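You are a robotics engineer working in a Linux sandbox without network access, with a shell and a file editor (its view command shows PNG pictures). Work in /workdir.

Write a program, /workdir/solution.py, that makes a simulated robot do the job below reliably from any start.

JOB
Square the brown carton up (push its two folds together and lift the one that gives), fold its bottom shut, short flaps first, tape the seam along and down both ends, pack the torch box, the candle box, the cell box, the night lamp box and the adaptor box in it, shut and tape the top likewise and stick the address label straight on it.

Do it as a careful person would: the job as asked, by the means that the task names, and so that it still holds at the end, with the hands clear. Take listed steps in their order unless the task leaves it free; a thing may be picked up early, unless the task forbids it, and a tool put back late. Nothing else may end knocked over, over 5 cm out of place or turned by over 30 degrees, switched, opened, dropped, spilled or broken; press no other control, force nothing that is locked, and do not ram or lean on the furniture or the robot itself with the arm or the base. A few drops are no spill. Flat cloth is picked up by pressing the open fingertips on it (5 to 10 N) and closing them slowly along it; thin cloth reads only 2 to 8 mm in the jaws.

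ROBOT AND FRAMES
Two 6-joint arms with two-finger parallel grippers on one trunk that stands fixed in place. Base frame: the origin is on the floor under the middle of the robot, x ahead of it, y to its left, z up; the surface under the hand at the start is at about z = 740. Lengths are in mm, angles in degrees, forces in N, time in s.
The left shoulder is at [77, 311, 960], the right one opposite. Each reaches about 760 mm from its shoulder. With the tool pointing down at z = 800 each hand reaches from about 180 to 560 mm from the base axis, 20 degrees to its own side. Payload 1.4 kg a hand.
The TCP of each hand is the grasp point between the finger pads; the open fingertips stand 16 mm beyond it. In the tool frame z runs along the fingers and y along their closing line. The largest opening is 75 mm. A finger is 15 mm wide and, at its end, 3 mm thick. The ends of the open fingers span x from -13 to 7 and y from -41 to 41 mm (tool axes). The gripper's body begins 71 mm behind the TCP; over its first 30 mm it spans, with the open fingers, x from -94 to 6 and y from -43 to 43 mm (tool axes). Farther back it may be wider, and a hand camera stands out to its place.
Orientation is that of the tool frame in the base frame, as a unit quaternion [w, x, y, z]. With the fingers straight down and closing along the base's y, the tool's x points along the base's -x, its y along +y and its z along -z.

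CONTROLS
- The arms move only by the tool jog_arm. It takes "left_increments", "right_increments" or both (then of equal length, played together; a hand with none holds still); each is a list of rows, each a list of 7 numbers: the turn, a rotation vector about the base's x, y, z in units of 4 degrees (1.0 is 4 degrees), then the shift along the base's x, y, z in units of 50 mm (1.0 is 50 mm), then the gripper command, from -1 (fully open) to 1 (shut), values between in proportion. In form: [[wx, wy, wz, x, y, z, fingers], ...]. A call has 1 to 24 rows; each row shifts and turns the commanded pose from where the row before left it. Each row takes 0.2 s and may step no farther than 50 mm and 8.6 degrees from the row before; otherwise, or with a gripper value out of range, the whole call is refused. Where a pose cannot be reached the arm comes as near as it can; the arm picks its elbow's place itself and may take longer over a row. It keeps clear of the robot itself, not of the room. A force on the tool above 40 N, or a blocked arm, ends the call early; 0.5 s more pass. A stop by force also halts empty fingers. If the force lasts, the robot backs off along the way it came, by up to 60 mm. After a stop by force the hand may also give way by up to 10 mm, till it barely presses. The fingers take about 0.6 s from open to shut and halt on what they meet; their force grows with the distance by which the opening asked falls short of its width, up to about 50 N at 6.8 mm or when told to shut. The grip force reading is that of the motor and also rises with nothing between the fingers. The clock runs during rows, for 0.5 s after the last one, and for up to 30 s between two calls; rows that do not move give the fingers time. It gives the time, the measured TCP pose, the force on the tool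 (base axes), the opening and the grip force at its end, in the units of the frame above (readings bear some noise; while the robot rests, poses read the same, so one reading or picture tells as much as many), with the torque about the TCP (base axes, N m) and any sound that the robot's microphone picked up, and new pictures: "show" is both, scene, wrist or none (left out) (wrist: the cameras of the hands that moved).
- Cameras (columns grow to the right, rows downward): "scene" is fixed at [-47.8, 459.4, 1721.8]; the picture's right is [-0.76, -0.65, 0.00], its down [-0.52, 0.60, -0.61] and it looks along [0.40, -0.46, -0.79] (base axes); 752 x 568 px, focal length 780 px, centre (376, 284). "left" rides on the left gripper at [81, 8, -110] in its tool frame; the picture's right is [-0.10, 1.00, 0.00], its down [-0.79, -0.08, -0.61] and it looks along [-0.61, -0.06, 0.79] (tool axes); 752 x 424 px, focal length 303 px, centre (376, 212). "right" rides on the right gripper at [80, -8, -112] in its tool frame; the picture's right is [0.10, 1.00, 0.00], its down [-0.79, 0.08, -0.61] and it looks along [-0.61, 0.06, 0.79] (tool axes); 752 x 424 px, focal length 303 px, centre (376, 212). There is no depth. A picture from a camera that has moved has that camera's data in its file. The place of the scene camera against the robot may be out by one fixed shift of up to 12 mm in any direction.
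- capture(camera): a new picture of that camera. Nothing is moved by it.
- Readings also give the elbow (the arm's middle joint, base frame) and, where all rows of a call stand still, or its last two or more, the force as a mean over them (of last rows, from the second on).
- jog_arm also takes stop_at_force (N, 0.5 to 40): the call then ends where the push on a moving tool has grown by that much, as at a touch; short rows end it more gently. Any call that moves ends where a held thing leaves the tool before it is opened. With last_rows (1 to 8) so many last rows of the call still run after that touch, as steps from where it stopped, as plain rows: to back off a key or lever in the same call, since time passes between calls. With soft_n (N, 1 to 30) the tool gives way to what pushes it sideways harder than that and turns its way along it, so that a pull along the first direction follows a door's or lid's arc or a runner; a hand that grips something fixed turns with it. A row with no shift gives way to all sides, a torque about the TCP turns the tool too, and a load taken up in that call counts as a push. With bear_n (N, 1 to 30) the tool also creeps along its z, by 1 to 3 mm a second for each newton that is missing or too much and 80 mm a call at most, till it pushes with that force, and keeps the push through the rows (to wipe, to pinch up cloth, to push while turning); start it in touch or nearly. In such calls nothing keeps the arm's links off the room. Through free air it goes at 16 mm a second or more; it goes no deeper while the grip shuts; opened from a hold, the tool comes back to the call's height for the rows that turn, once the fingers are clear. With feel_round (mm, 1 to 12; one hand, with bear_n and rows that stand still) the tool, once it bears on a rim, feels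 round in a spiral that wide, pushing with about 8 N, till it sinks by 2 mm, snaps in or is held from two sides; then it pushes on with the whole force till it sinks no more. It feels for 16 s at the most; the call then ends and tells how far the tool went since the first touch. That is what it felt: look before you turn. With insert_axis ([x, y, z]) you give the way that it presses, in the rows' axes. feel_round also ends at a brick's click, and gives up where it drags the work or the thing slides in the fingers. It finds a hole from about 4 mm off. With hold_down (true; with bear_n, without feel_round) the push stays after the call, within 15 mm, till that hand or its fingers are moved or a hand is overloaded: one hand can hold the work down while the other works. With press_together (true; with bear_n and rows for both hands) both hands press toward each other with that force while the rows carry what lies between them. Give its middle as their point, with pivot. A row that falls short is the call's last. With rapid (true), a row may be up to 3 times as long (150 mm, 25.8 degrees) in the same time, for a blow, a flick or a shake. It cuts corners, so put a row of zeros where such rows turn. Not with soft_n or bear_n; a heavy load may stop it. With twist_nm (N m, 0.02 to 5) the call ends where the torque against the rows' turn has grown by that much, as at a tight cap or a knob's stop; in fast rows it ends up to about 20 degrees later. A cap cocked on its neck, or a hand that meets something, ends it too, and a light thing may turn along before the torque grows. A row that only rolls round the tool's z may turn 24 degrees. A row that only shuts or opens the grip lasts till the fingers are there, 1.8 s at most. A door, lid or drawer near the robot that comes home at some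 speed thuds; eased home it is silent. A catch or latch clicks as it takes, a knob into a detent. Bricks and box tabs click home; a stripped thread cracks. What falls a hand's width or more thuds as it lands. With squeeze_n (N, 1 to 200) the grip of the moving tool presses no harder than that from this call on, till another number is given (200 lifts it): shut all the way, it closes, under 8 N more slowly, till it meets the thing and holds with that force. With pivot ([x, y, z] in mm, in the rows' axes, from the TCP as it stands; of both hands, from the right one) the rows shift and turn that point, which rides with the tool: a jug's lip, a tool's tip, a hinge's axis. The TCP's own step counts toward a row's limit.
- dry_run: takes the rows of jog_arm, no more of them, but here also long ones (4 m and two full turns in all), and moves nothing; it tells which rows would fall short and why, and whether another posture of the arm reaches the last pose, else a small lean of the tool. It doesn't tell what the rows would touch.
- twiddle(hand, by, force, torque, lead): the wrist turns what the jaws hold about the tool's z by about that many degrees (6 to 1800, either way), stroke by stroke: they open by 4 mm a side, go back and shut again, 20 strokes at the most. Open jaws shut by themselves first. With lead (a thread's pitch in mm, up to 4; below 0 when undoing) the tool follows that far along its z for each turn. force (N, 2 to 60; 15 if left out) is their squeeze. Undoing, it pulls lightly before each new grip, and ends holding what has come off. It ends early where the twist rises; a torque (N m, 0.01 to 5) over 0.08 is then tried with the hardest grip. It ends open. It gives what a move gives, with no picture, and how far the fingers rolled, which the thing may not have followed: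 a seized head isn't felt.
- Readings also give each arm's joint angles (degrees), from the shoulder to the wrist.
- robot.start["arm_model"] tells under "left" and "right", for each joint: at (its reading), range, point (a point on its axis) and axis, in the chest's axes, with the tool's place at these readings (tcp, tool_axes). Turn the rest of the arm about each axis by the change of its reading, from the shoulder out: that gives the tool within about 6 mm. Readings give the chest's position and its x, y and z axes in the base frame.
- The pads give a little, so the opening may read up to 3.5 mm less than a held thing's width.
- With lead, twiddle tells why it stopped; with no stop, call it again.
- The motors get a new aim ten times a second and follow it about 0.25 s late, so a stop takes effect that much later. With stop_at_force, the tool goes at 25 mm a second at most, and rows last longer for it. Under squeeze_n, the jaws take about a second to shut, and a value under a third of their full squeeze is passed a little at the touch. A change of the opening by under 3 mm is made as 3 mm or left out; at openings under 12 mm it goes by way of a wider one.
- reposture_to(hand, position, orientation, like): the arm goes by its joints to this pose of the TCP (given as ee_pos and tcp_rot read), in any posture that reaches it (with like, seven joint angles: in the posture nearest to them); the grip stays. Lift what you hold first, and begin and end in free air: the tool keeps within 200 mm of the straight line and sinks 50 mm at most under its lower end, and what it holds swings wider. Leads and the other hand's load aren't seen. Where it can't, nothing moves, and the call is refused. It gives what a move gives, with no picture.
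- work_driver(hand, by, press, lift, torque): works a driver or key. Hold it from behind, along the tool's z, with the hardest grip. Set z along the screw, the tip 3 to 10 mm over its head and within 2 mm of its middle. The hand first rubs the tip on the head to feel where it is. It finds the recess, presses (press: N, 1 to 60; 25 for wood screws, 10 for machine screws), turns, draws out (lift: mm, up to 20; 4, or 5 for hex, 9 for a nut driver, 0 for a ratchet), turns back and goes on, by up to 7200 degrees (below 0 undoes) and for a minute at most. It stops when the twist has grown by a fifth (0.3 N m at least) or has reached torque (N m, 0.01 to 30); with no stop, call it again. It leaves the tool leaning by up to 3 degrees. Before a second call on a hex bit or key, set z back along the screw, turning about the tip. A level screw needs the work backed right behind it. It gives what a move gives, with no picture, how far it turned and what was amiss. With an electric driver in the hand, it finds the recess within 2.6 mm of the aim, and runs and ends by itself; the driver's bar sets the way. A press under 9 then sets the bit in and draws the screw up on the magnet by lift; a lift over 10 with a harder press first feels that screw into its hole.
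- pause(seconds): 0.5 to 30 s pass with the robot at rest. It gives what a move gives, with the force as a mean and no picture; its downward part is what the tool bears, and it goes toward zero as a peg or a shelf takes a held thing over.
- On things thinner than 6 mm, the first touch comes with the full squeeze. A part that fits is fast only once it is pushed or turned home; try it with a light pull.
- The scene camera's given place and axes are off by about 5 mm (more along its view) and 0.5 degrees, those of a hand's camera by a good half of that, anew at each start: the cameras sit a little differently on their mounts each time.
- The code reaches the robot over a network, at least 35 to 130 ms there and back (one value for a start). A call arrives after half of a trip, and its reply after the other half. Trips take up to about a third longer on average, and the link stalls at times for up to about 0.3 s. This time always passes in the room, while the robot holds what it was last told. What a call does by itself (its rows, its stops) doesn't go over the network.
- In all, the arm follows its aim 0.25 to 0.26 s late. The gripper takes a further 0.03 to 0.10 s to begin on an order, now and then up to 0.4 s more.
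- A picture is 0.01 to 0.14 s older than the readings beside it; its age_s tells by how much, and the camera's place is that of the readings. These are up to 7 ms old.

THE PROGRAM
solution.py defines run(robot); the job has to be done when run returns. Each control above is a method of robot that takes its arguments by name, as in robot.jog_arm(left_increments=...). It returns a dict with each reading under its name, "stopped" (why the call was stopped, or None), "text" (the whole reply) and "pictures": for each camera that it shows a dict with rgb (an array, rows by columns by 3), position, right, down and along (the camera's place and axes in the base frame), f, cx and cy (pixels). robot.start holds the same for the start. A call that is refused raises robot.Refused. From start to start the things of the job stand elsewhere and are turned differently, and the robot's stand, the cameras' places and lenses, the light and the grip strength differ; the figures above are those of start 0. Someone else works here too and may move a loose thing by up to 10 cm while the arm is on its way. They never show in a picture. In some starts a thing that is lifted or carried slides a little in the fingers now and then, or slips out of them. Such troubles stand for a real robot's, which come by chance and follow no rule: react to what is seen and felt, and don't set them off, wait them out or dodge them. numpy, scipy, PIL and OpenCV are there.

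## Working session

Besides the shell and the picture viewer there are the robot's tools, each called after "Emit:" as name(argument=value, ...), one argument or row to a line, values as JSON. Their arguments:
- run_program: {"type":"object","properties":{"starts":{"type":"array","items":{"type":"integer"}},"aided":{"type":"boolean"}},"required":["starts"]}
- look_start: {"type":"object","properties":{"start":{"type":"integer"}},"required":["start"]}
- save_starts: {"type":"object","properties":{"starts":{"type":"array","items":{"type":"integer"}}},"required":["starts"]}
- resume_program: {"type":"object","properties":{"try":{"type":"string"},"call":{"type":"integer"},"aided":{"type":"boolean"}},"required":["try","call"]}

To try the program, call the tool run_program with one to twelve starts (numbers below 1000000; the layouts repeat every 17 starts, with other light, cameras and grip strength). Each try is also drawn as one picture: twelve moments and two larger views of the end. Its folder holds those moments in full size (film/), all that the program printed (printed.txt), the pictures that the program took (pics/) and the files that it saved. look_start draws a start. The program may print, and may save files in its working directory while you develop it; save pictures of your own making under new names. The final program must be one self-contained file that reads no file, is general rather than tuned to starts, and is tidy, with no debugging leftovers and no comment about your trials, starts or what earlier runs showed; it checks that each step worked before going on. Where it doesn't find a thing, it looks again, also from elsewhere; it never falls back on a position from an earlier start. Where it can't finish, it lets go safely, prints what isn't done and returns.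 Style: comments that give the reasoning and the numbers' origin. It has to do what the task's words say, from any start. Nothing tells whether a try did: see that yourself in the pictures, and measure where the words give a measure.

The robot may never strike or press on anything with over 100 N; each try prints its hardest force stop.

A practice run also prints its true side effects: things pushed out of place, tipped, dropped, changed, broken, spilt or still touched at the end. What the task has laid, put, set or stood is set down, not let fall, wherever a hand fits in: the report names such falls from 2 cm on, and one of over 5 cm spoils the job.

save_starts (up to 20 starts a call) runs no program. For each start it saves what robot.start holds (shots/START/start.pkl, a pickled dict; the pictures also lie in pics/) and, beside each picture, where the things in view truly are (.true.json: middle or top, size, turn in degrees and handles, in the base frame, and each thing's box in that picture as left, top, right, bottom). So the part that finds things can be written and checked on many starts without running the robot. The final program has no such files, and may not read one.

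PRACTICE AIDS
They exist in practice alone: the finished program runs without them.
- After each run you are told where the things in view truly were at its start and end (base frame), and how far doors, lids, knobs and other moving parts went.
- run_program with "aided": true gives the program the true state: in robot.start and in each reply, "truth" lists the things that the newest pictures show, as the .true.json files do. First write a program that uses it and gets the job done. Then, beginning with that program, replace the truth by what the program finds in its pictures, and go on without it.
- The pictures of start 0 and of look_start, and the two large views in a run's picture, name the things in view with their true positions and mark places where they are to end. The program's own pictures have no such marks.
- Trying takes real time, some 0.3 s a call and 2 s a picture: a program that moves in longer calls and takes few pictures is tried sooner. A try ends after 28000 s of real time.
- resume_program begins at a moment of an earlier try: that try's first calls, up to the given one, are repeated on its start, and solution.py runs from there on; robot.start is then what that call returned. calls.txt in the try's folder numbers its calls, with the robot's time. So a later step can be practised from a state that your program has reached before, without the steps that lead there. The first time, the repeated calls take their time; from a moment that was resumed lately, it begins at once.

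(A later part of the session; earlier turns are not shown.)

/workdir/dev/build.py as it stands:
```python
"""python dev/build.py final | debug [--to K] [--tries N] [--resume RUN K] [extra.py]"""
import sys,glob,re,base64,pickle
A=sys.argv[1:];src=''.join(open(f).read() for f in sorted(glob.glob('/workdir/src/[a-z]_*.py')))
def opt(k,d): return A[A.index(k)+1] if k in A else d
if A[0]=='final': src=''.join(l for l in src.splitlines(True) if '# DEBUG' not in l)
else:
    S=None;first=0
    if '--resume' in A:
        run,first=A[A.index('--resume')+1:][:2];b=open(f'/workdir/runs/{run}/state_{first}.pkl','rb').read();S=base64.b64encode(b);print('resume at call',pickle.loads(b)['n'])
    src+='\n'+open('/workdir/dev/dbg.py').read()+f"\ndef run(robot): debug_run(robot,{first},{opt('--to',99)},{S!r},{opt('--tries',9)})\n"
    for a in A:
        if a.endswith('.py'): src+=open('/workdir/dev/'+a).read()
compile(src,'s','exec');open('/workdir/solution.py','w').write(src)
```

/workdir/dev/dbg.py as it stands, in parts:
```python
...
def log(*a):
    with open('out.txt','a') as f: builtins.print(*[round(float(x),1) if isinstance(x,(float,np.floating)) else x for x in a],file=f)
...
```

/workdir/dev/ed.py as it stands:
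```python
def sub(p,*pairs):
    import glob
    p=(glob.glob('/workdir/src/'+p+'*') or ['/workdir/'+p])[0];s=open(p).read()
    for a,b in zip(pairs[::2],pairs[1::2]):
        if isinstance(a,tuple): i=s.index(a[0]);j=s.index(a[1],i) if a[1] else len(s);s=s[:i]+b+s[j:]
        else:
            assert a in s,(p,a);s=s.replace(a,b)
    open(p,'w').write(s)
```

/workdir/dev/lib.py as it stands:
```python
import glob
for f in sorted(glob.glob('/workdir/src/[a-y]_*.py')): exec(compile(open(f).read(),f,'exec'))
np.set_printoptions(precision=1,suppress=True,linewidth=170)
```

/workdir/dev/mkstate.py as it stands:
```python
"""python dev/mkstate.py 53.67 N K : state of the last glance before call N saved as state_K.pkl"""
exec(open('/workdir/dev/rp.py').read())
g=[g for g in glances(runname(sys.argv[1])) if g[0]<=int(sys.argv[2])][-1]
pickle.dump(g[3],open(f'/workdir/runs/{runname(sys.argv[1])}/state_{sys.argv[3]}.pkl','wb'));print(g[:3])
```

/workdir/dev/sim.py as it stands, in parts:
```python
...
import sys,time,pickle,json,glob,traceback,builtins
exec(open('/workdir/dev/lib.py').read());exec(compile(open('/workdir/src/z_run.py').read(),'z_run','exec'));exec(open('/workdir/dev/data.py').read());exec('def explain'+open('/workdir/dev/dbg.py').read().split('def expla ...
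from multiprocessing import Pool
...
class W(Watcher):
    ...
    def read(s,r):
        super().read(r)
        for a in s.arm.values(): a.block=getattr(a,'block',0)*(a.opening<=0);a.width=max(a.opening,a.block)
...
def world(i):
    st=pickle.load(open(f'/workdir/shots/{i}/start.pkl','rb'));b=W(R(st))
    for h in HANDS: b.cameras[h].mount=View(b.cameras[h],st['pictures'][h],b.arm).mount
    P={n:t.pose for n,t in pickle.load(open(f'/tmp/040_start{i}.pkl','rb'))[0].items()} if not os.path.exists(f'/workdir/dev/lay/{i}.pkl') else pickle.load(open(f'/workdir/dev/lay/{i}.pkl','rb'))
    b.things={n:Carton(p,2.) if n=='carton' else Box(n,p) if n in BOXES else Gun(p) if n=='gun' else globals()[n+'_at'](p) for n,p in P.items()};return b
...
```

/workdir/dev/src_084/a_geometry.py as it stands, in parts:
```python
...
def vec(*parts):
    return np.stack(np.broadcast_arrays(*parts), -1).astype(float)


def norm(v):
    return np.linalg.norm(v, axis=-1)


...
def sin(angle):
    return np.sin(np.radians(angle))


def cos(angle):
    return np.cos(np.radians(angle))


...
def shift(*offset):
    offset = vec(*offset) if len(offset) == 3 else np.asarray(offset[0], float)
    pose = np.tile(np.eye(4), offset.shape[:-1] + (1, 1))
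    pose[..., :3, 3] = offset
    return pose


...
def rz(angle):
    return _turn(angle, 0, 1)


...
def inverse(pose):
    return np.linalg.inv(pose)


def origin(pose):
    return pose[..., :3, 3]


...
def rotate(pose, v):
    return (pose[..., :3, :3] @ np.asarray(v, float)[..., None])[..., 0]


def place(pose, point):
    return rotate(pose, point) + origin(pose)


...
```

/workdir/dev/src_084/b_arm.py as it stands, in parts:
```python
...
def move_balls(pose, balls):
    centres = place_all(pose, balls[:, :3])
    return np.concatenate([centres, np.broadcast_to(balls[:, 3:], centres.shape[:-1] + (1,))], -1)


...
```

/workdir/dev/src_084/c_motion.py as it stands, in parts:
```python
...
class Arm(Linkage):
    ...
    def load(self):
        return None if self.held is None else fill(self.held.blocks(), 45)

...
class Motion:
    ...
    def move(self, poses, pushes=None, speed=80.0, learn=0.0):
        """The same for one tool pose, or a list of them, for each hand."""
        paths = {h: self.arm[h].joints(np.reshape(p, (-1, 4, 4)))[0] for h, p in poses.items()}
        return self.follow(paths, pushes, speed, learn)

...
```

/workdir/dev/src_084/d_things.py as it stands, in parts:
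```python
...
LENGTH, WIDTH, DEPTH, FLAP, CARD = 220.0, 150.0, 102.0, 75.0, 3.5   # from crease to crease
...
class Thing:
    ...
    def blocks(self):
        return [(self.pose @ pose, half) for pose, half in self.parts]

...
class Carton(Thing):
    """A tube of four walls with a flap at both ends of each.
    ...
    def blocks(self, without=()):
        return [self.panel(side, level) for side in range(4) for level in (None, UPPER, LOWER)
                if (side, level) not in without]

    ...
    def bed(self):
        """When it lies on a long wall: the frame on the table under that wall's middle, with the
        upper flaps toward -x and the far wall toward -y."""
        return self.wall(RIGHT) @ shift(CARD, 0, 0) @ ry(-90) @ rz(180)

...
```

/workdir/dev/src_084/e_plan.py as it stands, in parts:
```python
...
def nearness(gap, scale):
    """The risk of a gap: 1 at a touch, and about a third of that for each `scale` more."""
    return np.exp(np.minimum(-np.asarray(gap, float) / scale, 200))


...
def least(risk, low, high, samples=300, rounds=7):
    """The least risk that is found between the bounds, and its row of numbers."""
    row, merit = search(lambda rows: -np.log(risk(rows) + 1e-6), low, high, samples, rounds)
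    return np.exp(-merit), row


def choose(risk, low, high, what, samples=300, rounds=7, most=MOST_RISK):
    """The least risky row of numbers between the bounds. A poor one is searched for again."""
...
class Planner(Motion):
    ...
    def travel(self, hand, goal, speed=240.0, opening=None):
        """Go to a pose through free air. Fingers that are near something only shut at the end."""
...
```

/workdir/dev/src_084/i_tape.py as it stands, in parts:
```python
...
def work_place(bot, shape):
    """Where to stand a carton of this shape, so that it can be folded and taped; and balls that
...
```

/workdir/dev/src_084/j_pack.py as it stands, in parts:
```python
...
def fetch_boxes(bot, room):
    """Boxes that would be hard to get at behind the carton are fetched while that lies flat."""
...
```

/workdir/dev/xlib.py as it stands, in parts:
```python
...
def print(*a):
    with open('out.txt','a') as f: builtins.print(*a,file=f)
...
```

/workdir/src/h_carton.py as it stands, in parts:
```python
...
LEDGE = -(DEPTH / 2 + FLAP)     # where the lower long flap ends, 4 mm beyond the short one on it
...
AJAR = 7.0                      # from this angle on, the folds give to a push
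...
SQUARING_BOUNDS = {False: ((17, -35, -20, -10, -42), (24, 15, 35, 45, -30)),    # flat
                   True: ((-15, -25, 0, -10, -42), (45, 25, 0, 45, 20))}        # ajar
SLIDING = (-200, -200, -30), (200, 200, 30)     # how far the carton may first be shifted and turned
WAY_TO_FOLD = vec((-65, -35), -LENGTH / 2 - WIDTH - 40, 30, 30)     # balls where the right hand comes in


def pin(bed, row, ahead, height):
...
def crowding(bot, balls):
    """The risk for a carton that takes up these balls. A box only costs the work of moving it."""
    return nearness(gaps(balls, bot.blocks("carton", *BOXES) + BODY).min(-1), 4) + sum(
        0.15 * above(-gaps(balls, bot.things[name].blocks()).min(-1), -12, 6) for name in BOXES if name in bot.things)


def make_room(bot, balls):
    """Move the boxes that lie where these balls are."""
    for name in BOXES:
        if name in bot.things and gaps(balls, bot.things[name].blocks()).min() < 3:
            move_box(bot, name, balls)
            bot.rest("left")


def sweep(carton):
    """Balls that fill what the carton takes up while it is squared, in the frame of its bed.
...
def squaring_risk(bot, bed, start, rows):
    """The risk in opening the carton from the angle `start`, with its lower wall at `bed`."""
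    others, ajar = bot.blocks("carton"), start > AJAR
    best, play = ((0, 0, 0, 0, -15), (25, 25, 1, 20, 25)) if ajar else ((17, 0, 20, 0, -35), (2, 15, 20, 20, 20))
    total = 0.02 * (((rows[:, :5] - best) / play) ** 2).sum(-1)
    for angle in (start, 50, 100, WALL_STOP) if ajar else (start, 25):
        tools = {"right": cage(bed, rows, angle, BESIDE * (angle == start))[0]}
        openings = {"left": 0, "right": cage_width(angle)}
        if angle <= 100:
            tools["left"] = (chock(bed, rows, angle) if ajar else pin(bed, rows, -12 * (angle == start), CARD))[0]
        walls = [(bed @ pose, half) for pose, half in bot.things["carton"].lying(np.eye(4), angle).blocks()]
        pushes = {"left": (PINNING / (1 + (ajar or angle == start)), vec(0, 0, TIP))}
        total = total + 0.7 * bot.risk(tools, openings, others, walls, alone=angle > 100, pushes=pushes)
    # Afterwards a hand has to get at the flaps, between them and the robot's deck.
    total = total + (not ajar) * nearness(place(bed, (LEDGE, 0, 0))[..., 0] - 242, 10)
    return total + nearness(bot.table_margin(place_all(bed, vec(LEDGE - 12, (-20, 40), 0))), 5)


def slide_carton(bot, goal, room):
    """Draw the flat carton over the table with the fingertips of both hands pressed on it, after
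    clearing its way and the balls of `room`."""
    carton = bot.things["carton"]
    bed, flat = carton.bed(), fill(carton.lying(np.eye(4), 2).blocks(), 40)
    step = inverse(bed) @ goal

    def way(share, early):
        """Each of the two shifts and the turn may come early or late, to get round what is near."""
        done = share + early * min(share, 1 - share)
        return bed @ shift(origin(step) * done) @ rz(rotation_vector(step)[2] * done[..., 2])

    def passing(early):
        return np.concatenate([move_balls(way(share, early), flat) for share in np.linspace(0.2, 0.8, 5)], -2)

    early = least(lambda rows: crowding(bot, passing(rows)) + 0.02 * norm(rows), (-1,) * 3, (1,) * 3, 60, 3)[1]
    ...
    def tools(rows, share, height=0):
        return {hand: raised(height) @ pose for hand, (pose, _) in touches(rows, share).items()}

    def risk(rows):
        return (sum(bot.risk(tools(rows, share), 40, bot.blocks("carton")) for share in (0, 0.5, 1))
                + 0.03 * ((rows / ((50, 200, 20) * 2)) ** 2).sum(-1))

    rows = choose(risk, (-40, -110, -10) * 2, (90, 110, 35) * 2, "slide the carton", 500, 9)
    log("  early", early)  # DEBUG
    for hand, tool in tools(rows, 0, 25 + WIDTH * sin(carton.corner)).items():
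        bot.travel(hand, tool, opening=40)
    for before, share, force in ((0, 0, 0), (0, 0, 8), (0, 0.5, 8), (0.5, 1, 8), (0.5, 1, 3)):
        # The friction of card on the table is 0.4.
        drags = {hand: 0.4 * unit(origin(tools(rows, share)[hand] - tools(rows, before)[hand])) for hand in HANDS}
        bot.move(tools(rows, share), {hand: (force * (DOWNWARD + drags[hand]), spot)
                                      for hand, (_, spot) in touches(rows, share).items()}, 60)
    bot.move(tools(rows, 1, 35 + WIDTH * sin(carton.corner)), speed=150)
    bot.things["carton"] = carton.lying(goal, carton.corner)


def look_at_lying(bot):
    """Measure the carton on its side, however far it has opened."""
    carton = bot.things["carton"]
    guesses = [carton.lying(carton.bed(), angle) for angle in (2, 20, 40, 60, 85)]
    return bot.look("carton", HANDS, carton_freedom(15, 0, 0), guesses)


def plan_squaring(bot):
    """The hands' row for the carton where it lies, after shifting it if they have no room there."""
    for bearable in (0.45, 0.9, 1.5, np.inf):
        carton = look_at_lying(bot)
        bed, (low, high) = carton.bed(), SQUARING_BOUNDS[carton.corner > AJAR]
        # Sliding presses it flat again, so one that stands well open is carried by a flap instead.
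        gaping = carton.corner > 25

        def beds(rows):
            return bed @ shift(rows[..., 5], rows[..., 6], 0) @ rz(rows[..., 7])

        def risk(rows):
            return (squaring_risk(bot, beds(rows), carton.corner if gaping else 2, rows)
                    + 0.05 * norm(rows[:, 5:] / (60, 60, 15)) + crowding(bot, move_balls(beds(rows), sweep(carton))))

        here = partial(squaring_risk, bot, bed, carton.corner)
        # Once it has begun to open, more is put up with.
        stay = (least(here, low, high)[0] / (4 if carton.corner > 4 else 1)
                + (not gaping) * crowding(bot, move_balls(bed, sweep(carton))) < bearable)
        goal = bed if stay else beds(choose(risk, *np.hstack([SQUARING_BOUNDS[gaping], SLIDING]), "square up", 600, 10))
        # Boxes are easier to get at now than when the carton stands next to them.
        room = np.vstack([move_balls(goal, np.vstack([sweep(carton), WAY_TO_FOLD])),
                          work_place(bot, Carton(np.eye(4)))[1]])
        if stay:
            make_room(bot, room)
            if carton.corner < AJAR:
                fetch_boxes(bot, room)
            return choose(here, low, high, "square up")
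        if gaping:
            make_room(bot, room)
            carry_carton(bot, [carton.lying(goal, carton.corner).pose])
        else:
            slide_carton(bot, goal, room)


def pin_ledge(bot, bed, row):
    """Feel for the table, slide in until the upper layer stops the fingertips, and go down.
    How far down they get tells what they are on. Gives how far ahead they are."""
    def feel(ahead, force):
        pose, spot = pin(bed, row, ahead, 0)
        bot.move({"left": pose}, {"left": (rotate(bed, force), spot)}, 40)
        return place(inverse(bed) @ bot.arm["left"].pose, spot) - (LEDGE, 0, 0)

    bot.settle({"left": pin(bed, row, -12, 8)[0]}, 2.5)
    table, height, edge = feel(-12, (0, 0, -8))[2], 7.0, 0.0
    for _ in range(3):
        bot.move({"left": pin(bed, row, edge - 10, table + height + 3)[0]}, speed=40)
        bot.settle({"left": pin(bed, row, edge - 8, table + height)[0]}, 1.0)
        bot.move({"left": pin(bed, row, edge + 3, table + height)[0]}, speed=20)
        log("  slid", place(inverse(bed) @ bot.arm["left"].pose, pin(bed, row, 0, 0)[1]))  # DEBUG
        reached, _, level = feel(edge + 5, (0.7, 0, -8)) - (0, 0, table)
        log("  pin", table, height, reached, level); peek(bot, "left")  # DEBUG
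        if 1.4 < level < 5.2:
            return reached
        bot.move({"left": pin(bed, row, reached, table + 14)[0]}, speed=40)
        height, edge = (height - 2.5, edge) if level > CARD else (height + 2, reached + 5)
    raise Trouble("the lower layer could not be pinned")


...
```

```bash
cd /workdir; export OMP_NUM_THREADS=1 OPENBLAS_NUM_THREADS=1; python - <<'E'
exec(open('/workdir/dev/ed.py').read())
sub('h_', '''(4 if carton.corner > 4 else 1)
''', '''(8 if gaping else 4 if carton.corner > 4 else 1)
''')
E
python dev/sim.py 1,7,16,10 --to 2 --over 12; python dev/mkstate.py 84.222 302 0; python dev/build.py debug --to 3 --tries 14 --resume 084_start222 0
```

```text
7 ok sim 166s calls 88 pics 27 cpu 21s
16 ok sim 132s calls 68 pics 23 cpu 16s
1 ok sim 226s calls 119 pics 38 cpu 48s
10 ok sim 190s calls 99 pics 30 cpu 25s
(299, 'carton', ('left', 'right', 'scene'))
resume at call 299
```

Emit:
resume_program(
  try="084_start222",
  call=299,
)

```text
start 222: the program ran to its end; ended at 1077 s after 241 calls; force stops 0; side effects: none; picture: runs/085_start222/film.png
truly, at the start (base frame, mm): torch box middle [236.0, 354.0, 759.0], turned -23.0 degrees; brown carton inside top [241.0, -4.0, 818.0], turned -91.0 degrees; candle box middle [294.0, 196.0, 755.0], turned -8.0 degrees; cell box middle [460.0, 220.0, 752.0], turned -161.0 degrees; night lamp box middle [463.0, 332.0, 760.0], turned -158.0 degrees; adaptor box middle [513.0, 43.0, 760.0], turned 20.0 degrees; address label middle [503.0, -177.0, 815.0], turned -105.0 degrees; lantern hood middle [355.0, 680.0, 874.0], turned -90.0 degrees; lantern globe middle [355.0, 680.0, 834.0], turned -90.0 degrees; reflector middle [355.0, 680.0, 820.0], turned -90.0 degrees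; lamp unit middle [355.0, 680.0, 821.0], turned -90.0 degrees; leaking battery middle [275.0, 530.0, 771.0], turned -90.0 degrees; screw collar middle [355.0, 680.0, 797.0], turned -90.0 degrees; red tape gun middle [350.0, -390.0, 769.0], turned 5.0 degrees; lantern base middle [355.0, 680.0, 766.0], turned -90.0 degrees; scrap tray middle [425.0, 515.0, 755.0], turned -93.0 degrees
truly, at the end (base frame, mm): brown carton middle [459.0, 226.0, 742.0], turned -98.0 degrees; torch box middle [236.0, 354.0, 759.0], turned -23.0 degrees; candle box middle [242.0, 228.0, 755.0], turned 88.0 degrees; cell box middle [477.0, 386.0, 752.0], turned -180.0 degrees; night lamp box middle [573.0, 368.0, 760.0], turned -172.0 degrees; adaptor box middle [333.0, 386.0, 760.0], turned 57.0 degrees; address label middle [503.0, -177.0, 815.0], turned -105.0 degrees; brown carton back bottom flap middle [362.0, 173.0, 879.0], turned to 1.2 degrees (shut 90.0, open 0.0); brown carton left bottom flap middle [386.0, 316.0, 812.0], turned to 0.2 degrees (shut 90.0, open 0.0); brown carton back wall middle [450.0, 160.0, 880.0], turned to 116.3 degrees (shut 90.0, open 0.0); brown carton left wall middle [470.0, 304.0, 812.0], turned to 63.7 degrees (shut 90.0, open 0.0); red tape gun middle [350.0, -390.0, 769.0], turned 5.0 degrees; brown carton back top flap middle [538.0, 148.0, 880.0], turned to -0.2 degrees (shut 90.0, open 0.0); brown carton left top flap middle [554.0, 292.0, 812.0], turned to 0.0 degrees (shut 90.0, open 0.0); brown carton front bottom flap middle [371.0, 239.0, 742.0], turned to 0.2 degrees (shut 90.0, open 0.0); leaking battery middle [275.0, 530.0, 771.0], turned -90.0 degrees
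truly, parts that move: brown carton right wall turns from 90 (shut) to 0 (open) degrees: 2 at the start, 2 to 135 on the way, 63.7 at the end; brown carton right top flap turns from 90 (shut) to 0 (open) degrees: -0 at the start, -0 to -0 on the way, -0 at the end; brown carton right bottom flap turns from 90 (shut) to 0 (open) degrees: -0 at the start, -0.8 to -0 on the way, -0.5 at the end; brown carton back wall turns from 90 (shut) to 0 (open) degrees: 178 at the start, 45 to 178 on the way, 116.3 at the end; brown carton back top flap turns from 90 (shut) to 0 (open) degrees: 0 at the start, -0.2 to 0 on the way, -0.2 at the end; brown carton back bottom flap turns from 90 (shut) to 0 (open) degrees: 0 at the start, 0 to 2.9 on the way, 1.2 at the end; brown carton left wall turns from 90 (shut) to 0 (open) degrees: 2 at the start, 2 to 102.2 on the way, 63.7 at the end; brown carton left top flap turns from 90 (shut) to 0 (open) degrees: 0 at the start, 0 to 0 on the way, 0 at the end
```

```bash
cd /workdir; cut -c1-170 runs/085_start222/out.txt | head -150
```

```text
== 0 squaring the carton call 299 t=574 cpu=0
  view left 1.00 [-216.   246.2  351.9] [ -1. -19. 108.  55.  96. -49.]
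  view right 1.00 [-226.9 -243.1  388.8] [ 29.  -2. 105.  23.  39.  68.]
   see #304 carton 0.97 [454. 194. 811.] -98.0 c 63.7 [0. 0. 0. 0.]
  plan square up [ 13.6  10.2   0.   24.1 -28.1  -6.5 -63.6   5.3] risk 0.15
  plan stand the carton [427.8  44.4 -35.3] risk 0.93
     why risk10:9 | | | | | | | |
  plan move the night lamp box [ -3.4  29.8   1.3  -0.3 569.6 369.5   8. ] risk 0.83
     why risk10:9 risk8:10 | | | | | | | |
  by left 0
   see #308 night lamp box 0.91 [ 366. -153.  760.] -5.1
  width 49.0
  plan carry the carton [-18.2   0.4   0.4  99.1  22. ] risk 317.07
     why | joint:-2 arm:5 refusal3:-4 | | joint:0 | joint:2 | | joint:4 palm:-16 arm:-13 refusal3:-17 | joint:-0 palm:-16 arm:-3 refusal3:-17
!! TROUBLE no room to carry the carton
   #319 
  view left 1.00 [-230.9  262.3  405.2] [ -6. -30. 114.  46. 100. -74.]
  view right 1.00 [-197.3 -245.1  348.2] [ 65.  20.  73.  57. 132. -24.]
   see #324 carton 0.92 [454. 194. 811.] -98.1 c 63.6 [0. 0. 0. 0.]
  plan square up [  14.5    3.8    0.     7.3  -21.   -24.3 -105.   -19.6] risk 0.38
  plan stand the carton [427.2  45.1 -35.8] risk 0.94
     why risk10:11 | | | | | | arm:11 | |
  plan move the cell box [  6.4  24.8  -0.   -0.3 473.8 386.5   0.4] risk 0.37
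  by left 0
   see #328 cell box 0.91 [246. -47. 752.] -77.6
  width 47.9
  plan move the adaptor box [  -1.4    8.8    1.6   -1.1  319.1 -150.   -58.4] risk 1.30
     why risk8:3 risk150:-150 | | | | | | | |
  by right 0
  drag adaptor box left [-40.2  70.   57.   -5.3  35.8  -0.3] risk 0.19
     why | risk70:75 | |
  view left 1.00 [-85.2 135.4 211.4] [ 55.  19. 121.  14.  36.  36.]
   see #350 adaptor box 0.75 [211. -90. 760.] -87.7
  plan move the adaptor box [ -8.2  19.3 -16.8  -1.8 326.5 383.9  57.2] risk 1.36
     why risk10:9 | refusal3:4 | | | | | | |
  by left 0
   see #353 adaptor box 0.91 [210. -90. 760.] -88.5
  width 56.3
  plan carry the carton [34.  30.2  0.3 66.8 22. ] risk 245.14
     why | arm:8 refusal3:3 | | | | | palm:-16 arm:-14 refusal3:-16 | joint:1 palm:-16 arm:-8 refusal3:-15
!! TROUBLE no room to carry the carton
   #365 
  view left 1.00 [-206.1  241.2  342.5] [ -5. -13. 106.  56.  94. -53.]
  view right 1.00 [-207.9 -249.3  340.4] [36. 17. 81. 52. 47. 33.]
   see #370 carton 0.96 [453. 195. 811.] -98.2 c 63.5 [0. 0. 0. 0.]
  plan square up [   7.2   12.3    0.     3.3    3.9  -38.7 -152.   -17.9] risk 0.24
  plan stand the carton [427.8  44.8 -35.4] risk 0.92
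     why risk10:9 | | | | | | | |
  plan carry the carton [65.  27.   0.5 88.3 22. ] risk 280.86
     why | arm:4 refusal3:-4 | | | | | joint:3 palm:-17 arm:-12 refusal3:-16 | joint:-1 palm:-17 arm:-0 refusal3:-16
!! TROUBLE no room to carry the carton
   #371 
  view left 1.00 [-219.   249.2  350.9] [ -6. -21. 112.  50.  98. -58.]
  view right 1.00 [-192.9 -237.3  336.2] [35. 22. 79. 49. 39. 39.]
   see #378 carton 0.90 [453. 195. 811.] -98.1 c 63.8 [0. 0. 0. 0.]
  plan square up [  12.6   12.     0.    -0.7  -19.4  -35.6 -153.4  -19.7] risk 0.21
  plan stand the carton [428.   44.1 -35.4] risk 0.92
     why risk10:9 | | | | | | | |
  plan carry the carton [65.  30.5  0.3 73.  22. ] risk 245.83
     why | arm:5 refusal3:-1 | | | | | palm:-16 arm:-13 refusal3:-16 | joint:1 palm:-16 arm:-7 refusal3:-15
!! TROUBLE no room to carry the carton
   #379 
  view left 1.00 [-206.8  233.7  347.2] [ -1. -25. 117.  42.  98. -60.]
  view right 1.00 [-214.8 -238.8  345.7] [38. 16. 82. 47. 41. 38.]
   see #386 carton 0.97 [453. 195. 811.] -97.9 c 63.8 [0. 0. 0. 0.]
  plan square up [  14.5   11.1    0.     9.6  -24.2  -26.  -140.5  -20.8] risk 0.22
  plan stand the carton [429.1  43.5 -35.8] risk 0.93
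     why risk10:10 | | | | | | | |
  plan carry the carton [63.6 29.9  0.1 79.1 22. ] risk 235.59
     why | arm:4 refusal3:-1 | | | | | palm:-16 arm:-13 refusal3:-15 | joint:1 palm:-16 arm:-8 refusal3:-15
!! TROUBLE no room to carry the carton
   #387 
  view left 1.00 [-197.7  248.6  323.2] [-12.  -6. 100.  61.  84. -47.]
  view right 1.00 [-221.8 -266.7  331.1] [ 61.  14.  76.  61. 116.  -6.]
   see #394 carton 0.95 [454. 194. 811.] -98.1 c 63.5 [0. 0. 0. 0.]
  plan square up [  15.5   14.3    0.     2.1   -9.4  -32.1 -148.5  -20.3] risk 0.21
  plan stand the carton [427.1  45.1 -35.4] risk 0.92
     why risk10:10 | | | | | | | |
  plan carry the carton [ 65.  -63.9   0.9  14.    4.1] risk 78.00
     why | | joint:0 | joint:-8 refusal2:-5 | joint:-8 refusal2:-5 | joint:-10 refusal2:-7 | joint:-9 arm:9 refusal2:-6 | joint:0 arm:7
!! TROUBLE no room to carry the carton
   #395 
  view left 1.00 [-216.4  259.8  347.3] [-11. -12. 103.  58.  92. -52.]
  view right 1.00 [-216.  -313.2  411.4] [ 66.   2.  85.  55. 136. -38.]
   see #404 carton 0.93 [454. 194. 811.] -98.1 c 63.6 [0. 0. 0. 0.]
  plan square up [  20.4   18.2    0.    -3.3  -25.4  -24.8 -139.6  -21.2] risk 0.21
  plan stand the carton [428.2  44.6 -35.8] risk 0.93
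     why risk10:11 | | | | | | | |
  plan carry the carton [61.6 30.2  0.2 49.4 22. ] risk 248.97
     why | arm:4 refusal3:-1 | | | | | palm:-16 arm:-13 refusal3:-16 | joint:1 palm:-16 arm:-8 refusal3:-16
!! TROUBLE no room to carry the carton
   #405 
  view left 1.00 [-198.2  174.6  284.7] [  4.  -3. 108.  56.  93. -32.]
  view right 1.00 [-217.5 -262.   310.8] [ 57.  15.  77.  62.  86. -12.]
   see #412 carton 0.95 [453. 194. 811.] -98.1 c 63.5 [0. 0. 0. 0.]
  plan square up [  17.8   12.6    0.    -0.1   -9.3  -24.7 -133.2  -21.1] risk 0.21
  plan stand the carton [426.6  45.  -35.3] risk 0.93
     why risk10:10 | | | | | | | |
  plan carry the carton [57.6 30.6  0.5 55.9 22. ] risk 266.56
     why | arm:4 refusal3:-2 | | | | | palm:-17 arm:-14 refusal3:-16 | joint:1 palm:-17 arm:-8 refusal3:-16
!! TROUBLE no room to carry the carton
   #413 
  view left 1.00 [-217.5  255.9  362.4] [-10. -16. 103.  56.  93. -53.]
  view right 1.00 [-195.9 -249.9  352.9] [ 65.  20.  75.  55. 138. -27.]
   see #424 carton 0.93 [454. 195. 811.] -98.1 c 63.6 [0. 0. 0. 0.]
  plan square up [   8.    16.     0.    -0.9  -16.6  -98.6 -120.2   -4.8] risk 0.32
  plan stand the carton [427.2  43.5 -35.5] risk 0.93
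     why risk10:11 | | | | | | | |
  plan move the candle box [  -0.1   12.5   -0.    -0.3  293.4 -139.4  -61.6] risk 1.71
     why risk8:-1 risk150:-139 | | | | | | | |
  by left 0
  drag candle box right [-11.8 -70.   90.   14.1  -3.8  -0.3] risk 0.38
     why | risk70:66 | |
  view right 1.00 [ -99.5 -143.7  225.7] [ 61.  19. 107.  30.  66.  31.]
   see #436 candle box 0.87 [238. 129. 755.] -93.3
  plan move the candle box [   5.3    6.8    4.5    0.   345.2 -147.1  -55.2] risk 2.31
     why risk8:-4 risk150:-147 | | | | | | | |
  by right 0
  drag candle box right [ -7.8 -70.   90.    4.3  14.5  -0.3] risk 0.32
     why | risk70:63 | |
  view right 1.00 [-102.8 -129.   190.6] [ 57.  17. 117.  42.  95.  41.]
   see #446 candle box 0.85 [229.  64. 755.] -93.2
  plan move the candle box [   6.5    6.4    9.1   -0.1  292.5 -140.3  -66.4] risk 1.92
     why risk8:-1 risk150:-140 | | | | | | | |
  by right 0
   see #449 candle box 0.86 [228.  65. 755.] 87.0
  width 49.0
  plan carry the carton [65.  55.9  0.7 84.4 22. ] risk 11381.62
     why | joint:2 palm:-1 | joint:3 palm:-18 | palm:-19 | | palm:-19 palm:-19 | joint:-16 palm:-19 arm:-20 refusal3:-26 refusal2:-13 | joint:-15 palm:-29 arm:-20 refusal
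!! TROUBLE no room to carry the carton
   #459 
  view left 1.00 [-210.4  245.9  339.1] [ -9. -10. 102.  60.  91. -49.]
  view right 1.00 [-208.9 -296.4  364.9] [ 61.   9.  80.  57. 128. -20.]
   see #464 carton 0.96 [454. 194. 811.] -98.0 c 63.5 [0. 0. 0. 0.]
  plan square up [   6.6    6.6    0.     1.1  -19.   -95.2 -121.7   -5.9] risk 0.32
  plan stand the carton [427.1  43.8 -35.4] risk 0.92
     why risk10:10 | | | | | | | |
  plan move the candle box [   0.2   16.5   -0.    -0.1  307.8 -150.   -99.6] risk 2.09
     why risk8:-3 risk150:-150 | | | | | | | |
  by left 0
  drag candle box left [-70.   70.   54.4  -9.3  18.6  -0.3] risk 0.16
     why | risk70:88 | |
  view left 1.00 [-101.   133.8  218.4] [ 51.  11. 119.  47.  92.  56.]
   see #476 candle box 0.84 [229. -76. 755.] -66.8
  plan move the candle box [  -4.8    8.8   -8.9    0.1  293.3 -140.   -55.2] risk 1.83
     why risk8:-1 risk150:-140 | | | | | | | |
  by left 0
   see #479 candle box 0.86 [228. -77. 755.] -67.0
  width 49.0
  plan carry the carton [65.  54.3  0.7 74.7 22. ] risk 11484.01
```

```bash
cd /workdir; export OMP_NUM_THREADS=1 OPENBLAS_NUM_THREADS=1; cp dev/src_084/h_* src/; python - <<'E'
exec(open('/workdir/dev/ed.py').read())
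sub('h_', ('def plan_squaring(bot):', 'def pin_ledge('), '''def plan_squaring(bot):
    """The hands' row for the carton where it lies, after sliding it if they have no room there."""
    for bearable in (0.45, 0.9, 1.5, np.inf):
        carton = look_at_lying(bot)
        bed, (low, high) = carton.bed(), SQUARING_BOUNDS[carton.corner > AJAR]

        def beds(rows):
            return bed @ shift(rows[..., 5], rows[..., 6], 0) @ rz(rows[..., 7])

        def risk(rows):
            return (squaring_risk(bot, beds(rows), 2, rows) + 0.05 * norm(rows[:, 5:] / (60, 60, 15))
                    + nearness(FAR_LEFT - origin(beds(rows))[..., 1], 15)
                    + crowding(bot, move_balls(beds(rows), sweep(carton))))

        # Sliding presses it flat again, so the further it has opened, the more is put up with.
        here, gaping = partial(squaring_risk, bot, bed, carton.corner), carton.corner > 25
        stay = (least(here, low, high)[0] / (8 if gaping else 4 if carton.corner > 4 else 1)
                + (not gaping) * crowding(bot, move_balls(bed, sweep(carton))) < bearable)
        goal = bed if stay else beds(choose(risk, *np.hstack([SQUARING_BOUNDS[False], SLIDING]), "square up", 600, 10))
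        # Boxes are easier to get at now than when the carton stands next to them.
        room = np.vstack([move_balls(goal, np.vstack([sweep(carton), WAY_TO_FOLD])),
                          work_place(bot, Carton(np.eye(4)))[1]])
        if stay:
            make_room(bot, room)
            if carton.corner < AJAR:
                fetch_boxes(bot, room)
            return choose(here, low, high, "square up")
        slide_carton(bot, goal, room)


''',
'''SLIDING = (-200, -200, -30), (200, 200, 30)     # how far the carton may first be shifted and turned
''', '''SLIDING = (-200, -200, -30), (200, 200, 30)     # how far the carton may first be shifted and turned
FAR_LEFT = 215.0                # with the lower wall's middle beyond this, the right wrist can't follow the fold
WAY_TO_FOLD = vec((-65, -35), -LENGTH / 2 - WIDTH - 40, 30, 30)     # balls where the right hand comes in
''',
('''    def risk(rows):
        return (sum(bot.risk(tools(rows, share), 40''', '''    for before, share, force in ((0, 0, 0)'''),
'''    def on_arc(rows, angle, height=0):
        """The right hand follows the upper wall, as it presses a carton flat that stands ajar."""
        found = tools(rows, 0, height + WIDTH * sin(angle))
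        return dict(found, right=shift(rotate(bed, (0, WIDTH - WIDTH * cos(angle), 0))) @ found["right"])

    def risk(rows):
        stages = [on_arc(rows, carton.corner)] * (carton.corner > AJAR) + [tools(rows, share) for share in (0, 0.5, 1)]
        return (sum(bot.risk(stage, 40, bot.blocks("carton")) for stage in stages)
                + 0.03 * ((rows / ((50, 200, 20) * 2)) ** 2).sum(-1))

    rows = choose(risk, (-40, -110, -10) * 2, (90, 110, 35) * 2, "slide the carton", 500, 9)
    log("  early", early)  # DEBUG
    for hand, tool in on_arc(rows, carton.corner, 25).items():
        bot.travel(hand, tool, opening=40)
    for angle in np.arange(carton.corner, AJAR, -15):
        bot.move(on_arc(rows, angle, -8), speed=60)
''',
'''    """Draw the flat carton over the table with''', '''    """Draw the carton flat over the table with''')
E
python - <<'E'
import numpy as np
print([1]*np.bool_(True) if False else '', end='')
try: print([{'a':1}]*(np.float64(3)>2))
except Exception as e: print('ERR',e)
E
grep -n "self.corner" src/d_* | head
```

```text
ERR can't multiply sequence by non-int of type 'numpy.bool'
153:        self.corner, self.flaps = corner, np.zeros((2, 4))
159:            return half_turn @ shift(LENGTH / 2, 0, 0) @ rz(self.corner - 90)
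160:        return half_turn @ shift(vec(cos(self.corner), sin(self.corner), 0) * WIDTH / 2) @ rz(90)
189:        other.corner, other.flaps = self.corner + by[6], self.flaps + np.reshape(by[7:], (2, 4))
191:        other.pose = other.but(corner=self.corner).wall(RIGHT) @ inverse(other.wall(RIGHT)) @ other.pose
```

```bash
cd /workdir; export OMP_NUM_THREADS=1 OPENBLAS_NUM_THREADS=1; python - <<'E'
exec(open('/workdir/dev/ed.py').read())
sub('h_', '''[on_arc(rows, carton.corner)] * (carton.corner > AJAR) + ''', '''[on_arc(rows, angle) for angle in arc[:1]] + ''',
'''    for angle in np.arange(carton.corner, AJAR, -15):
''', '''    for angle in arc:
''',
'''    step = inverse(bed) @ goal

''', '''    step, arc = inverse(bed) @ goal, np.arange(carton.corner, AJAR, -15)

''')
E
python dev/sim.py 1,10 --to 2 --over 12; python dev/build.py debug --to 3 --tries 6 --resume 084_start222 0
```

```text
10 ok sim 165s calls 89 pics 28 cpu 27s 
     move the cell box  risk 2.32 (risk10:9 risk150:224 grip_risk4:-1 | | grip_risk4:-1 | | | palm:5 |)
1 ok sim 222s calls 119 pics 38 cpu 50s
resume at call 299
```

Emit:
resume_program(
  try="084_start222",
  call=299,
)

```text
start 222: the program ran to its end; ended at 988 s after 247 calls; force stops 0; side effects: none; picture: runs/086_start222/film.png
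truly, at the start (base frame, mm): torch box middle [236.0, 354.0, 759.0], turned -23.0 degrees; brown carton inside top [241.0, -4.0, 818.0], turned -91.0 degrees; candle box middle [294.0, 196.0, 755.0], turned -8.0 degrees; cell box middle [460.0, 220.0, 752.0], turned -161.0 degrees; night lamp box middle [463.0, 332.0, 760.0], turned -158.0 degrees; adaptor box middle [513.0, 43.0, 760.0], turned 20.0 degrees; address label middle [503.0, -177.0, 815.0], turned -105.0 degrees; lantern hood middle [355.0, 680.0, 874.0], turned -90.0 degrees; lantern globe middle [355.0, 680.0, 834.0], turned -90.0 degrees; reflector middle [355.0, 680.0, 820.0], turned -90.0 degrees; lamp unit middle [355.0, 680.0, 821.0], turned -90.0 degrees; leaking battery middle [275.0, 530.0, 771.0], turned -90.0 degrees; screw collar middle [355.0, 680.0, 797.0], turned -90.0 degrees; red tape gun middle [350.0, -390.0, 769.0], turned 5.0 degrees; lantern base middle [355.0, 680.0, 766.0], turned -90.0 degrees; scrap tray middle [425.0, 515.0, 755.0], turned -93.0 degrees
truly, at the end (base frame, mm): brown carton middle [387.0, -16.0, 866.0], turned -37.0 degrees; torch box middle [236.0, 354.0, 759.0], turned -23.0 degrees; brown carton inside top [433.0, 45.0, 911.0], turned -37.0 degrees; candle box middle [249.0, 193.0, 755.0], turned -93.0 degrees; cell box middle [248.0, -45.0, 752.0], turned 102.0 degrees; night lamp box middle [234.0, 58.0, 760.0], turned 93.0 degrees; adaptor box middle [247.0, -149.0, 760.0], turned -89.0 degrees; address label middle [503.0, -177.0, 815.0], turned -105.0 degrees; brown carton left bottom flap middle [376.0, 86.0, 914.0], turned to 89.5 degrees (shut 90.0, open 0.0); brown carton left wall middle [346.0, 110.0, 866.0], turned to 87.4 degrees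 (shut 90.0, open 0.0); red tape gun middle [350.0, -390.0, 769.0], turned 5.0 degrees; brown carton back bottom flap middle [466.0, 79.0, 940.0], turned to 53.3 degrees (shut 90.0, open 0.0); brown carton back wall middle [484.0, 103.0, 866.0], turned to 92.6 degrees (shut 90.0, open 0.0); leaking battery middle [275.0, 530.0, 771.0], turned -90.0 degrees; brown carton front bottom flap middle [406.0, 8.0, 940.0], turned to 52.7 degrees (shut 90.0, open 0.0); brown carton left top flap middle [346.0, 110.0, 782.0], turned to -0.0 degrees (shut 90.0, open 0.0)
truly, parts that move: brown carton back bottom flap turns from 90 (shut) to 0 (open) degrees: 1.2 at the start, -13.9 to 90.3 on the way, 53.3 at the end; brown carton back wall turns from 90 (shut) to 0 (open) degrees: 116.3 at the start, 45 to 178 on the way, 92.6 at the end; brown carton right bottom flap turns from 90 (shut) to 0 (open) degrees: -0.5 at the start, -4.8 to 143 on the way, 88.8 at the end; brown carton left bottom flap turns from 90 (shut) to 0 (open) degrees: 0.2 at the start, 0.1 to 148.2 on the way, 89.5 at the end; brown carton right wall turns from 90 (shut) to 0 (open) degrees: 63.7 at the start, 2 to 135 on the way, 87.4 at the end; brown carton back top flap turns from 90 (shut) to 0 (open) degrees: -0.2 at the start, -0.2 to 2.2 on the way, 1.7 at the end; brown carton left wall turns from 90 (shut) to 0 (open) degrees: 63.7 at the start, 2 to 135 on the way, 87.4 at the end; brown carton right top flap turns from 90 (shut) to 0 (open) degrees: -0 at the start, -0 to -0 on the way, -0 at the end
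```

```bash
cd /workdir; grep -v "view\|why\|#[0-9]* $" runs/086_start222/out.txt | cut -c1-150 | head -130
```

```text
== 0 squaring the carton call 299 t=574 cpu=0
   see #304 carton 0.96 [454. 194. 811.] -98.0 c 63.8 [0. 0. 0. 0.]
  plan square up [ 17.    1.2  17.1  15.9 -41.1  -7.8 -34.2   0.8] risk 0.48
  plan stand the carton [428.   43.4 -35.3] risk 0.93
  plan move the night lamp box [  2.3  26.7  -0.   -0.  381.1 394.9  -0.2] risk 1.05
  by left 0
   see #308 night lamp box 0.91 [ 366. -153.  760.] -4.9
  width 49.0
  plan slide the carton [ -3.    1.8   6.2 -18.1  54.8  26.6] risk 0.07
  early [ 0.  0. -0.]
   see #335 carton 0.96 [435. 136. 766.] -97.8 c 17.5 [0. 0. 0. 0.]
  plan stand the carton [428.7  43.8 -35.5] risk 0.93
  plan move the night lamp box [ -2.4   5.6  -2.5   2.  230.   57.6 -88.7] risk 0.76
  by left 0
   see #339 night lamp box 0.95 [383. 397. 760.] 0.5
  width 50.0
  plan square up [ 15.6  -4.1   0.   45.  -30.7] risk 0.18
   see #353 carton 0.97 [433. 133. 766.] -97.8 c 17.5 [1. 0. 0. 2.]
   29 [ 7. 15. 49.] 42.0 [ 1. -4. -1.] 2.5
   41 [ 1.  6. 31.] 43.0 [-1. -5.  2.] 2.0
   53 [ 2. -2. 18.] 45.1 [-2. -8.  2.] 2.0
   65 [ 2. -5. 11.] 49.3 [-3. -6.  5.] 2.0
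   76 [-3.  1.  3.] 62.3 [-2. -7.  3.] 2.0
   88 [-3.  1.  6.] 56.7 [-0. -4.  7.] 2.0
   100 [-5.  4.  9.] 61.9 [-1. -3. 10.] 2.0
   112 [-11.  32.  -2.] 66.1 [0. 0. 3.] 2.0
   see #377 carton 0.96 [453. 225. 817.] -101.3 c 80.2 [0. 0. 0. 0.]
  plan square up [ 17.   -7.3   3.8  25.7 -35.2   2.4 -73.4   6. ] risk 0.21
  plan stand the carton [428.3  45.3 -35.7] risk 0.93
  plan slide the carton [ -5.3   2.7   7.2 -24.4  63.4  35. ] risk 0.11
  early [-0.  -0.4  0.3]
   see #395 carton 0.98 [440. 120. 765.] -94.6 c 16.7 [0. 0. 0. 0.]
  plan stand the carton [427.5  44.4 -35.6] risk 0.92
  plan square up [ 15.9   1.1   0.   34.9 -27.5] risk 0.11
   see #400 carton 0.95 [439. 119. 765.] -94.8 c 16.3 [-0. -1. -1.  0.]
   29 [12. 10. 39.] 41.6 [-0. -5.  0.] 2.5
   41 [ 5.  5. 26.] 42.0 [ 2. -2. -2.] 2.0
   52 [-0.  1. 11.] 43.8 [ 0. -7.  1.] 2.0
   64 [ 0. -1.  5.] 47.2 [-2. -8.  3.] 2.0
   76 [ 0. -1. -0.] 58.4 [-3. -7.  6.] 2.0
   88 [-1.  1.  1.] 58.8 [-1. -6.  8.] 2.0
   100 [-3.  3.  2.] 65.5 [-2. -3. 10.] 2.0
   112 [-1.  1.  4.] 64.8 [-2. -3.  6.] 2.0
   124 [1. 1. 4.] 71.0 [-2. -3.  4.] 2.0
   135 [-1.  1. -4.] 73.8 [-5. -9.  5.] 2.0
   see #427 carton 0.96 [443. 190. 818.] -94.5 c 91.4 [0. 0. 0. 0.]
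== 1 standing it up call 427 t=803 cpu=31
  plan stand the carton [428.6  43.1 -35.4] risk 0.93
  plan carry the carton [-56.4  65.7   0.4  47.6  21.3] risk 0.12
  by right 1
   see #432 carton 0.96 [444. 192. 822.] -94.6 c 91.8 [ 1.  1. -3. -1.]
   see #444 carton 0.95 [447. 195. 865.] -93.9 c 90.5 [-1. -3. -2.  3.]
  plan stand the carton [428.8  44.  -35.8] risk 0.93
  plan carry the carton [-10.4  41.9   0.2  14.    3.7] risk 0.01
  by right 0
   see #449 carton 0.95 [448. 191. 867.] -94.2 c 90.4 [-0. -3. -3.  2.]
   see #463 carton 0.96 [431.  43. 866.] -34.8 c 89.4 [-2.  1.  0.  2.]
  plan stand the carton [428.4  44.  -35.8] risk 0.93
== 2 folding its bottom call 463 t=864 cpu=45
  plan fold the flaps [ 28.   14.4  10.  -12.1  24.  100.   -2.5  10.   16.4  40.   20.8   0.   40.2  -1.5] risk 1.84
   see #469 carton 0.94 [430.  43. 867.] -34.6 c 89.4 [-1. -1. -2.  2.]
    5 l [-1. -0.  3.] -0.3 r [-3. -2. -2.] -0.6
    12 l [-0. -1.  2.] -0.3 r [ 0. -3. -1.] -0.5
    20 l [ 0. -1.  3.] -0.3 r [ 4. -1. -4.] 0.4
    30 l [ 1. -1.  1.] -0.1 r [ 3. -0. -2.] 0.9
    42 l [ 0. -0. -1.] -0.1 r [-5. -1. -2.] -0.1
    60 l [-1. -0. -1.] -0.2 r [ 7.  0. -2.] 1.4
    76 l [ 5. -1. 14.] 0.7 r [-7.  1. 17.] -0.1
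    86 l [ 2. -3. 10.] 1.1 r [-2. -0. 11.] -0.5
    96 l [ 1. -4.  7.] 1.2 r [ 2. -1.  9.] -0.2
    115 l [-3. -3.  0.] 0.6 r [ 4. -1.  6.] 0.5
    132 l [-7. -0. -4.] -0.8 r [-2.  2. -4.] 0.2
    143 l [-2. -0.  0.] 0.0 r [-0.  2. -4.] 0.2
    150.0 l [-3. -1.  0.] 0.0 r [ 1.  2. -4.] 0.3
    150.0 l [-3. -0.  0.] 0.0 r [ 1.  2. -4.] 0.5
   see #497 carton 0.95 [434.  41. 864.] -36.2 c 87.5 [83. -1. 89.  2.]
  plan fold the flaps [ 17.   50.  -29.5 -24.4  -0.5  -3.   -0.5  24.5  46.7   2.1  -6.1 -10.7 -55.1  -2.7] risk 0.18
   see #503 carton 0.97 [432.  43. 866.] -36.2 c 87.7 [83. -1. 86. -1.]
    5 l [-1.  2.  1.] -0.3 r [-3. -1.  2.] -0.7
    12 l [ 2.  2. -0.] 0.1 r [-1.  0.  2.] -0.8
    20 l [ 5.  2. -1.] 1.1 r [1. 1. 2.] -0.6
    30 l [ 0.  3. -2.] 1.1 r [2. 1. 1.] -0.2
    42 l [-2.  3. -3.] 0.8 r [2. 1. 1.] 0.1
    42 l [-2.  3. -4.] 0.5 r [1. 1. 1.] 0.4
    60 l [-2.  3. -5.] 0.1
    60 l [-2.  3. -5.] -0.4
    76 l [ 1. -0.  1.] -0.2
    86 l [-0. -1. -1.] -0.3
    86 l [-2. -1. -1.] -0.7
    42 r [-2.  1.  0.] -0.1
    60 r [-1.  3. -0.] -0.2
    76 r [4. 4. 6.] 0.6
    86 r [1. 7. 5.] 0.8
    89.0 r [1. 4. 3.] 0.9
    89.0 r [1. 2. 2.] 1.1
   see #543 carton 0.95 [439.  43. 865.] -36.3 c 87.2 [88. 54. 93. 50.]
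== end call 543 t=981 cpu=58
END all done
```

```bash
cd /workdir; export OMP_NUM_THREADS=1 OPENBLAS_NUM_THREADS=1; python - <<'E'
exec(open('/workdir/dev/ed.py').read())
sub('h_', '''                    + nearness(FAR_LEFT - origin(beds(rows))[..., 1], 15)
''', '',
'''FAR_LEFT = 215.0                # with the lower wall's middle beyond this, the right wrist can't follow the fold
''', '''FAR_LEFT = 195.0                # with the lower wall's middle beyond this, the right wrist can't follow the fold
''',
'''    # Afterwards a hand has to get at the flaps, between them and the robot's deck.
    total = total + (not ajar) * nearness(place(bed, (LEDGE, 0, 0))[..., 0] - 242, 10)
''', '''    if not ajar:    # later the fold goes further left, and a hand has to get between the flaps and the robot's deck
        total = total + nearness(FAR_LEFT - origin(bed)[..., 1], 14) + nearness(place(bed, (LEDGE, 0, 0))[..., 0] - 242, 10)
''')
sub('h_', '''        total = total + nearness(FAR_LEFT - origin(bed)[..., 1], 14) + nearness(place(bed, (LEDGE, 0, 0))[..., 0] - 242, 10)
''', '''        total = total + nearness(FAR_LEFT - origin(bed)[..., 1], 14)
        total = total + nearness(place(bed, (LEDGE, 0, 0))[..., 0] - 242, 10)
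''')
exec(open('dev/lib.py').read())
import pickle
for i in range(17):
    P=pickle.load(open(f'dev/lay/{i}.pkl','rb')); b=Carton(P['carton'],2.).bed(); print(i, origin(b).round()[:2], end='; ')
E
echo; timeout 560 python dev/sim.py 0,1,2,3,4,5,6,7,8,9,10,11,12,13,14,15,16 --to 2 --over 13
```

```text
0 [358. -86.]; 1 [288.  -8.]; 2 [424. -11.]; 3 [473. -10.]; 4 [380.  35.]; 5 [415.  33.]; 6 [322. -71.]; 7 [ 463. -156.]; 8 [431.  20.]; 9 [ 358. -113.]; 10 [378. -75.]; 11 [461. -11.]; 12 [408.  40.]; 13 [457. -48.]; 14 [ 407. -145.]; 15 [ 380. -125.]; 16 [ 523. -116.]; 
0 ok sim 192s calls 100 pics 30 cpu 22s
2 ok sim 165s calls 89 pics 28 cpu 18s
1 ok sim 220s calls 119 pics 38 cpu 48s
3 ok sim 150s calls 78 pics 26 cpu 17s
5 ok sim 146s calls 78 pics 25 cpu 15s
4 ok sim 201s calls 108 pics 32 cpu 30s
7 ok sim 163s calls 88 pics 27 cpu 21s
6 ok sim 184s calls 99 pics 30 cpu 30s
8 ok sim 154s calls 78 pics 26 cpu 14s
9 ok sim 176s calls 90 pics 28 cpu 25s
11 ok sim 146s calls 78 pics 25 cpu 14s
10 ok sim 187s calls 99 pics 30 cpu 29s 
     move the cell box  risk 1.69 (risk150:162 grip_risk4:-1 | | grip_risk4:-1 | | | |)
12 ok sim 134s calls 69 pics 23 cpu 15s
13 ok sim 144s calls 78 pics 26 cpu 15s
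15 ok sim 188s calls 100 pics 30 cpu 25s
14 ok sim 209s calls 110 pics 32 cpu 34s 
     move the adaptor box  risk 1.49 (risk150:137 | | | | | finger:-17 palm:-38 arm:-4 | finger:-16 palm:-32 | finger:-13 pa)
16 ok sim 130s calls 68 pics 23 cpu 16s
```

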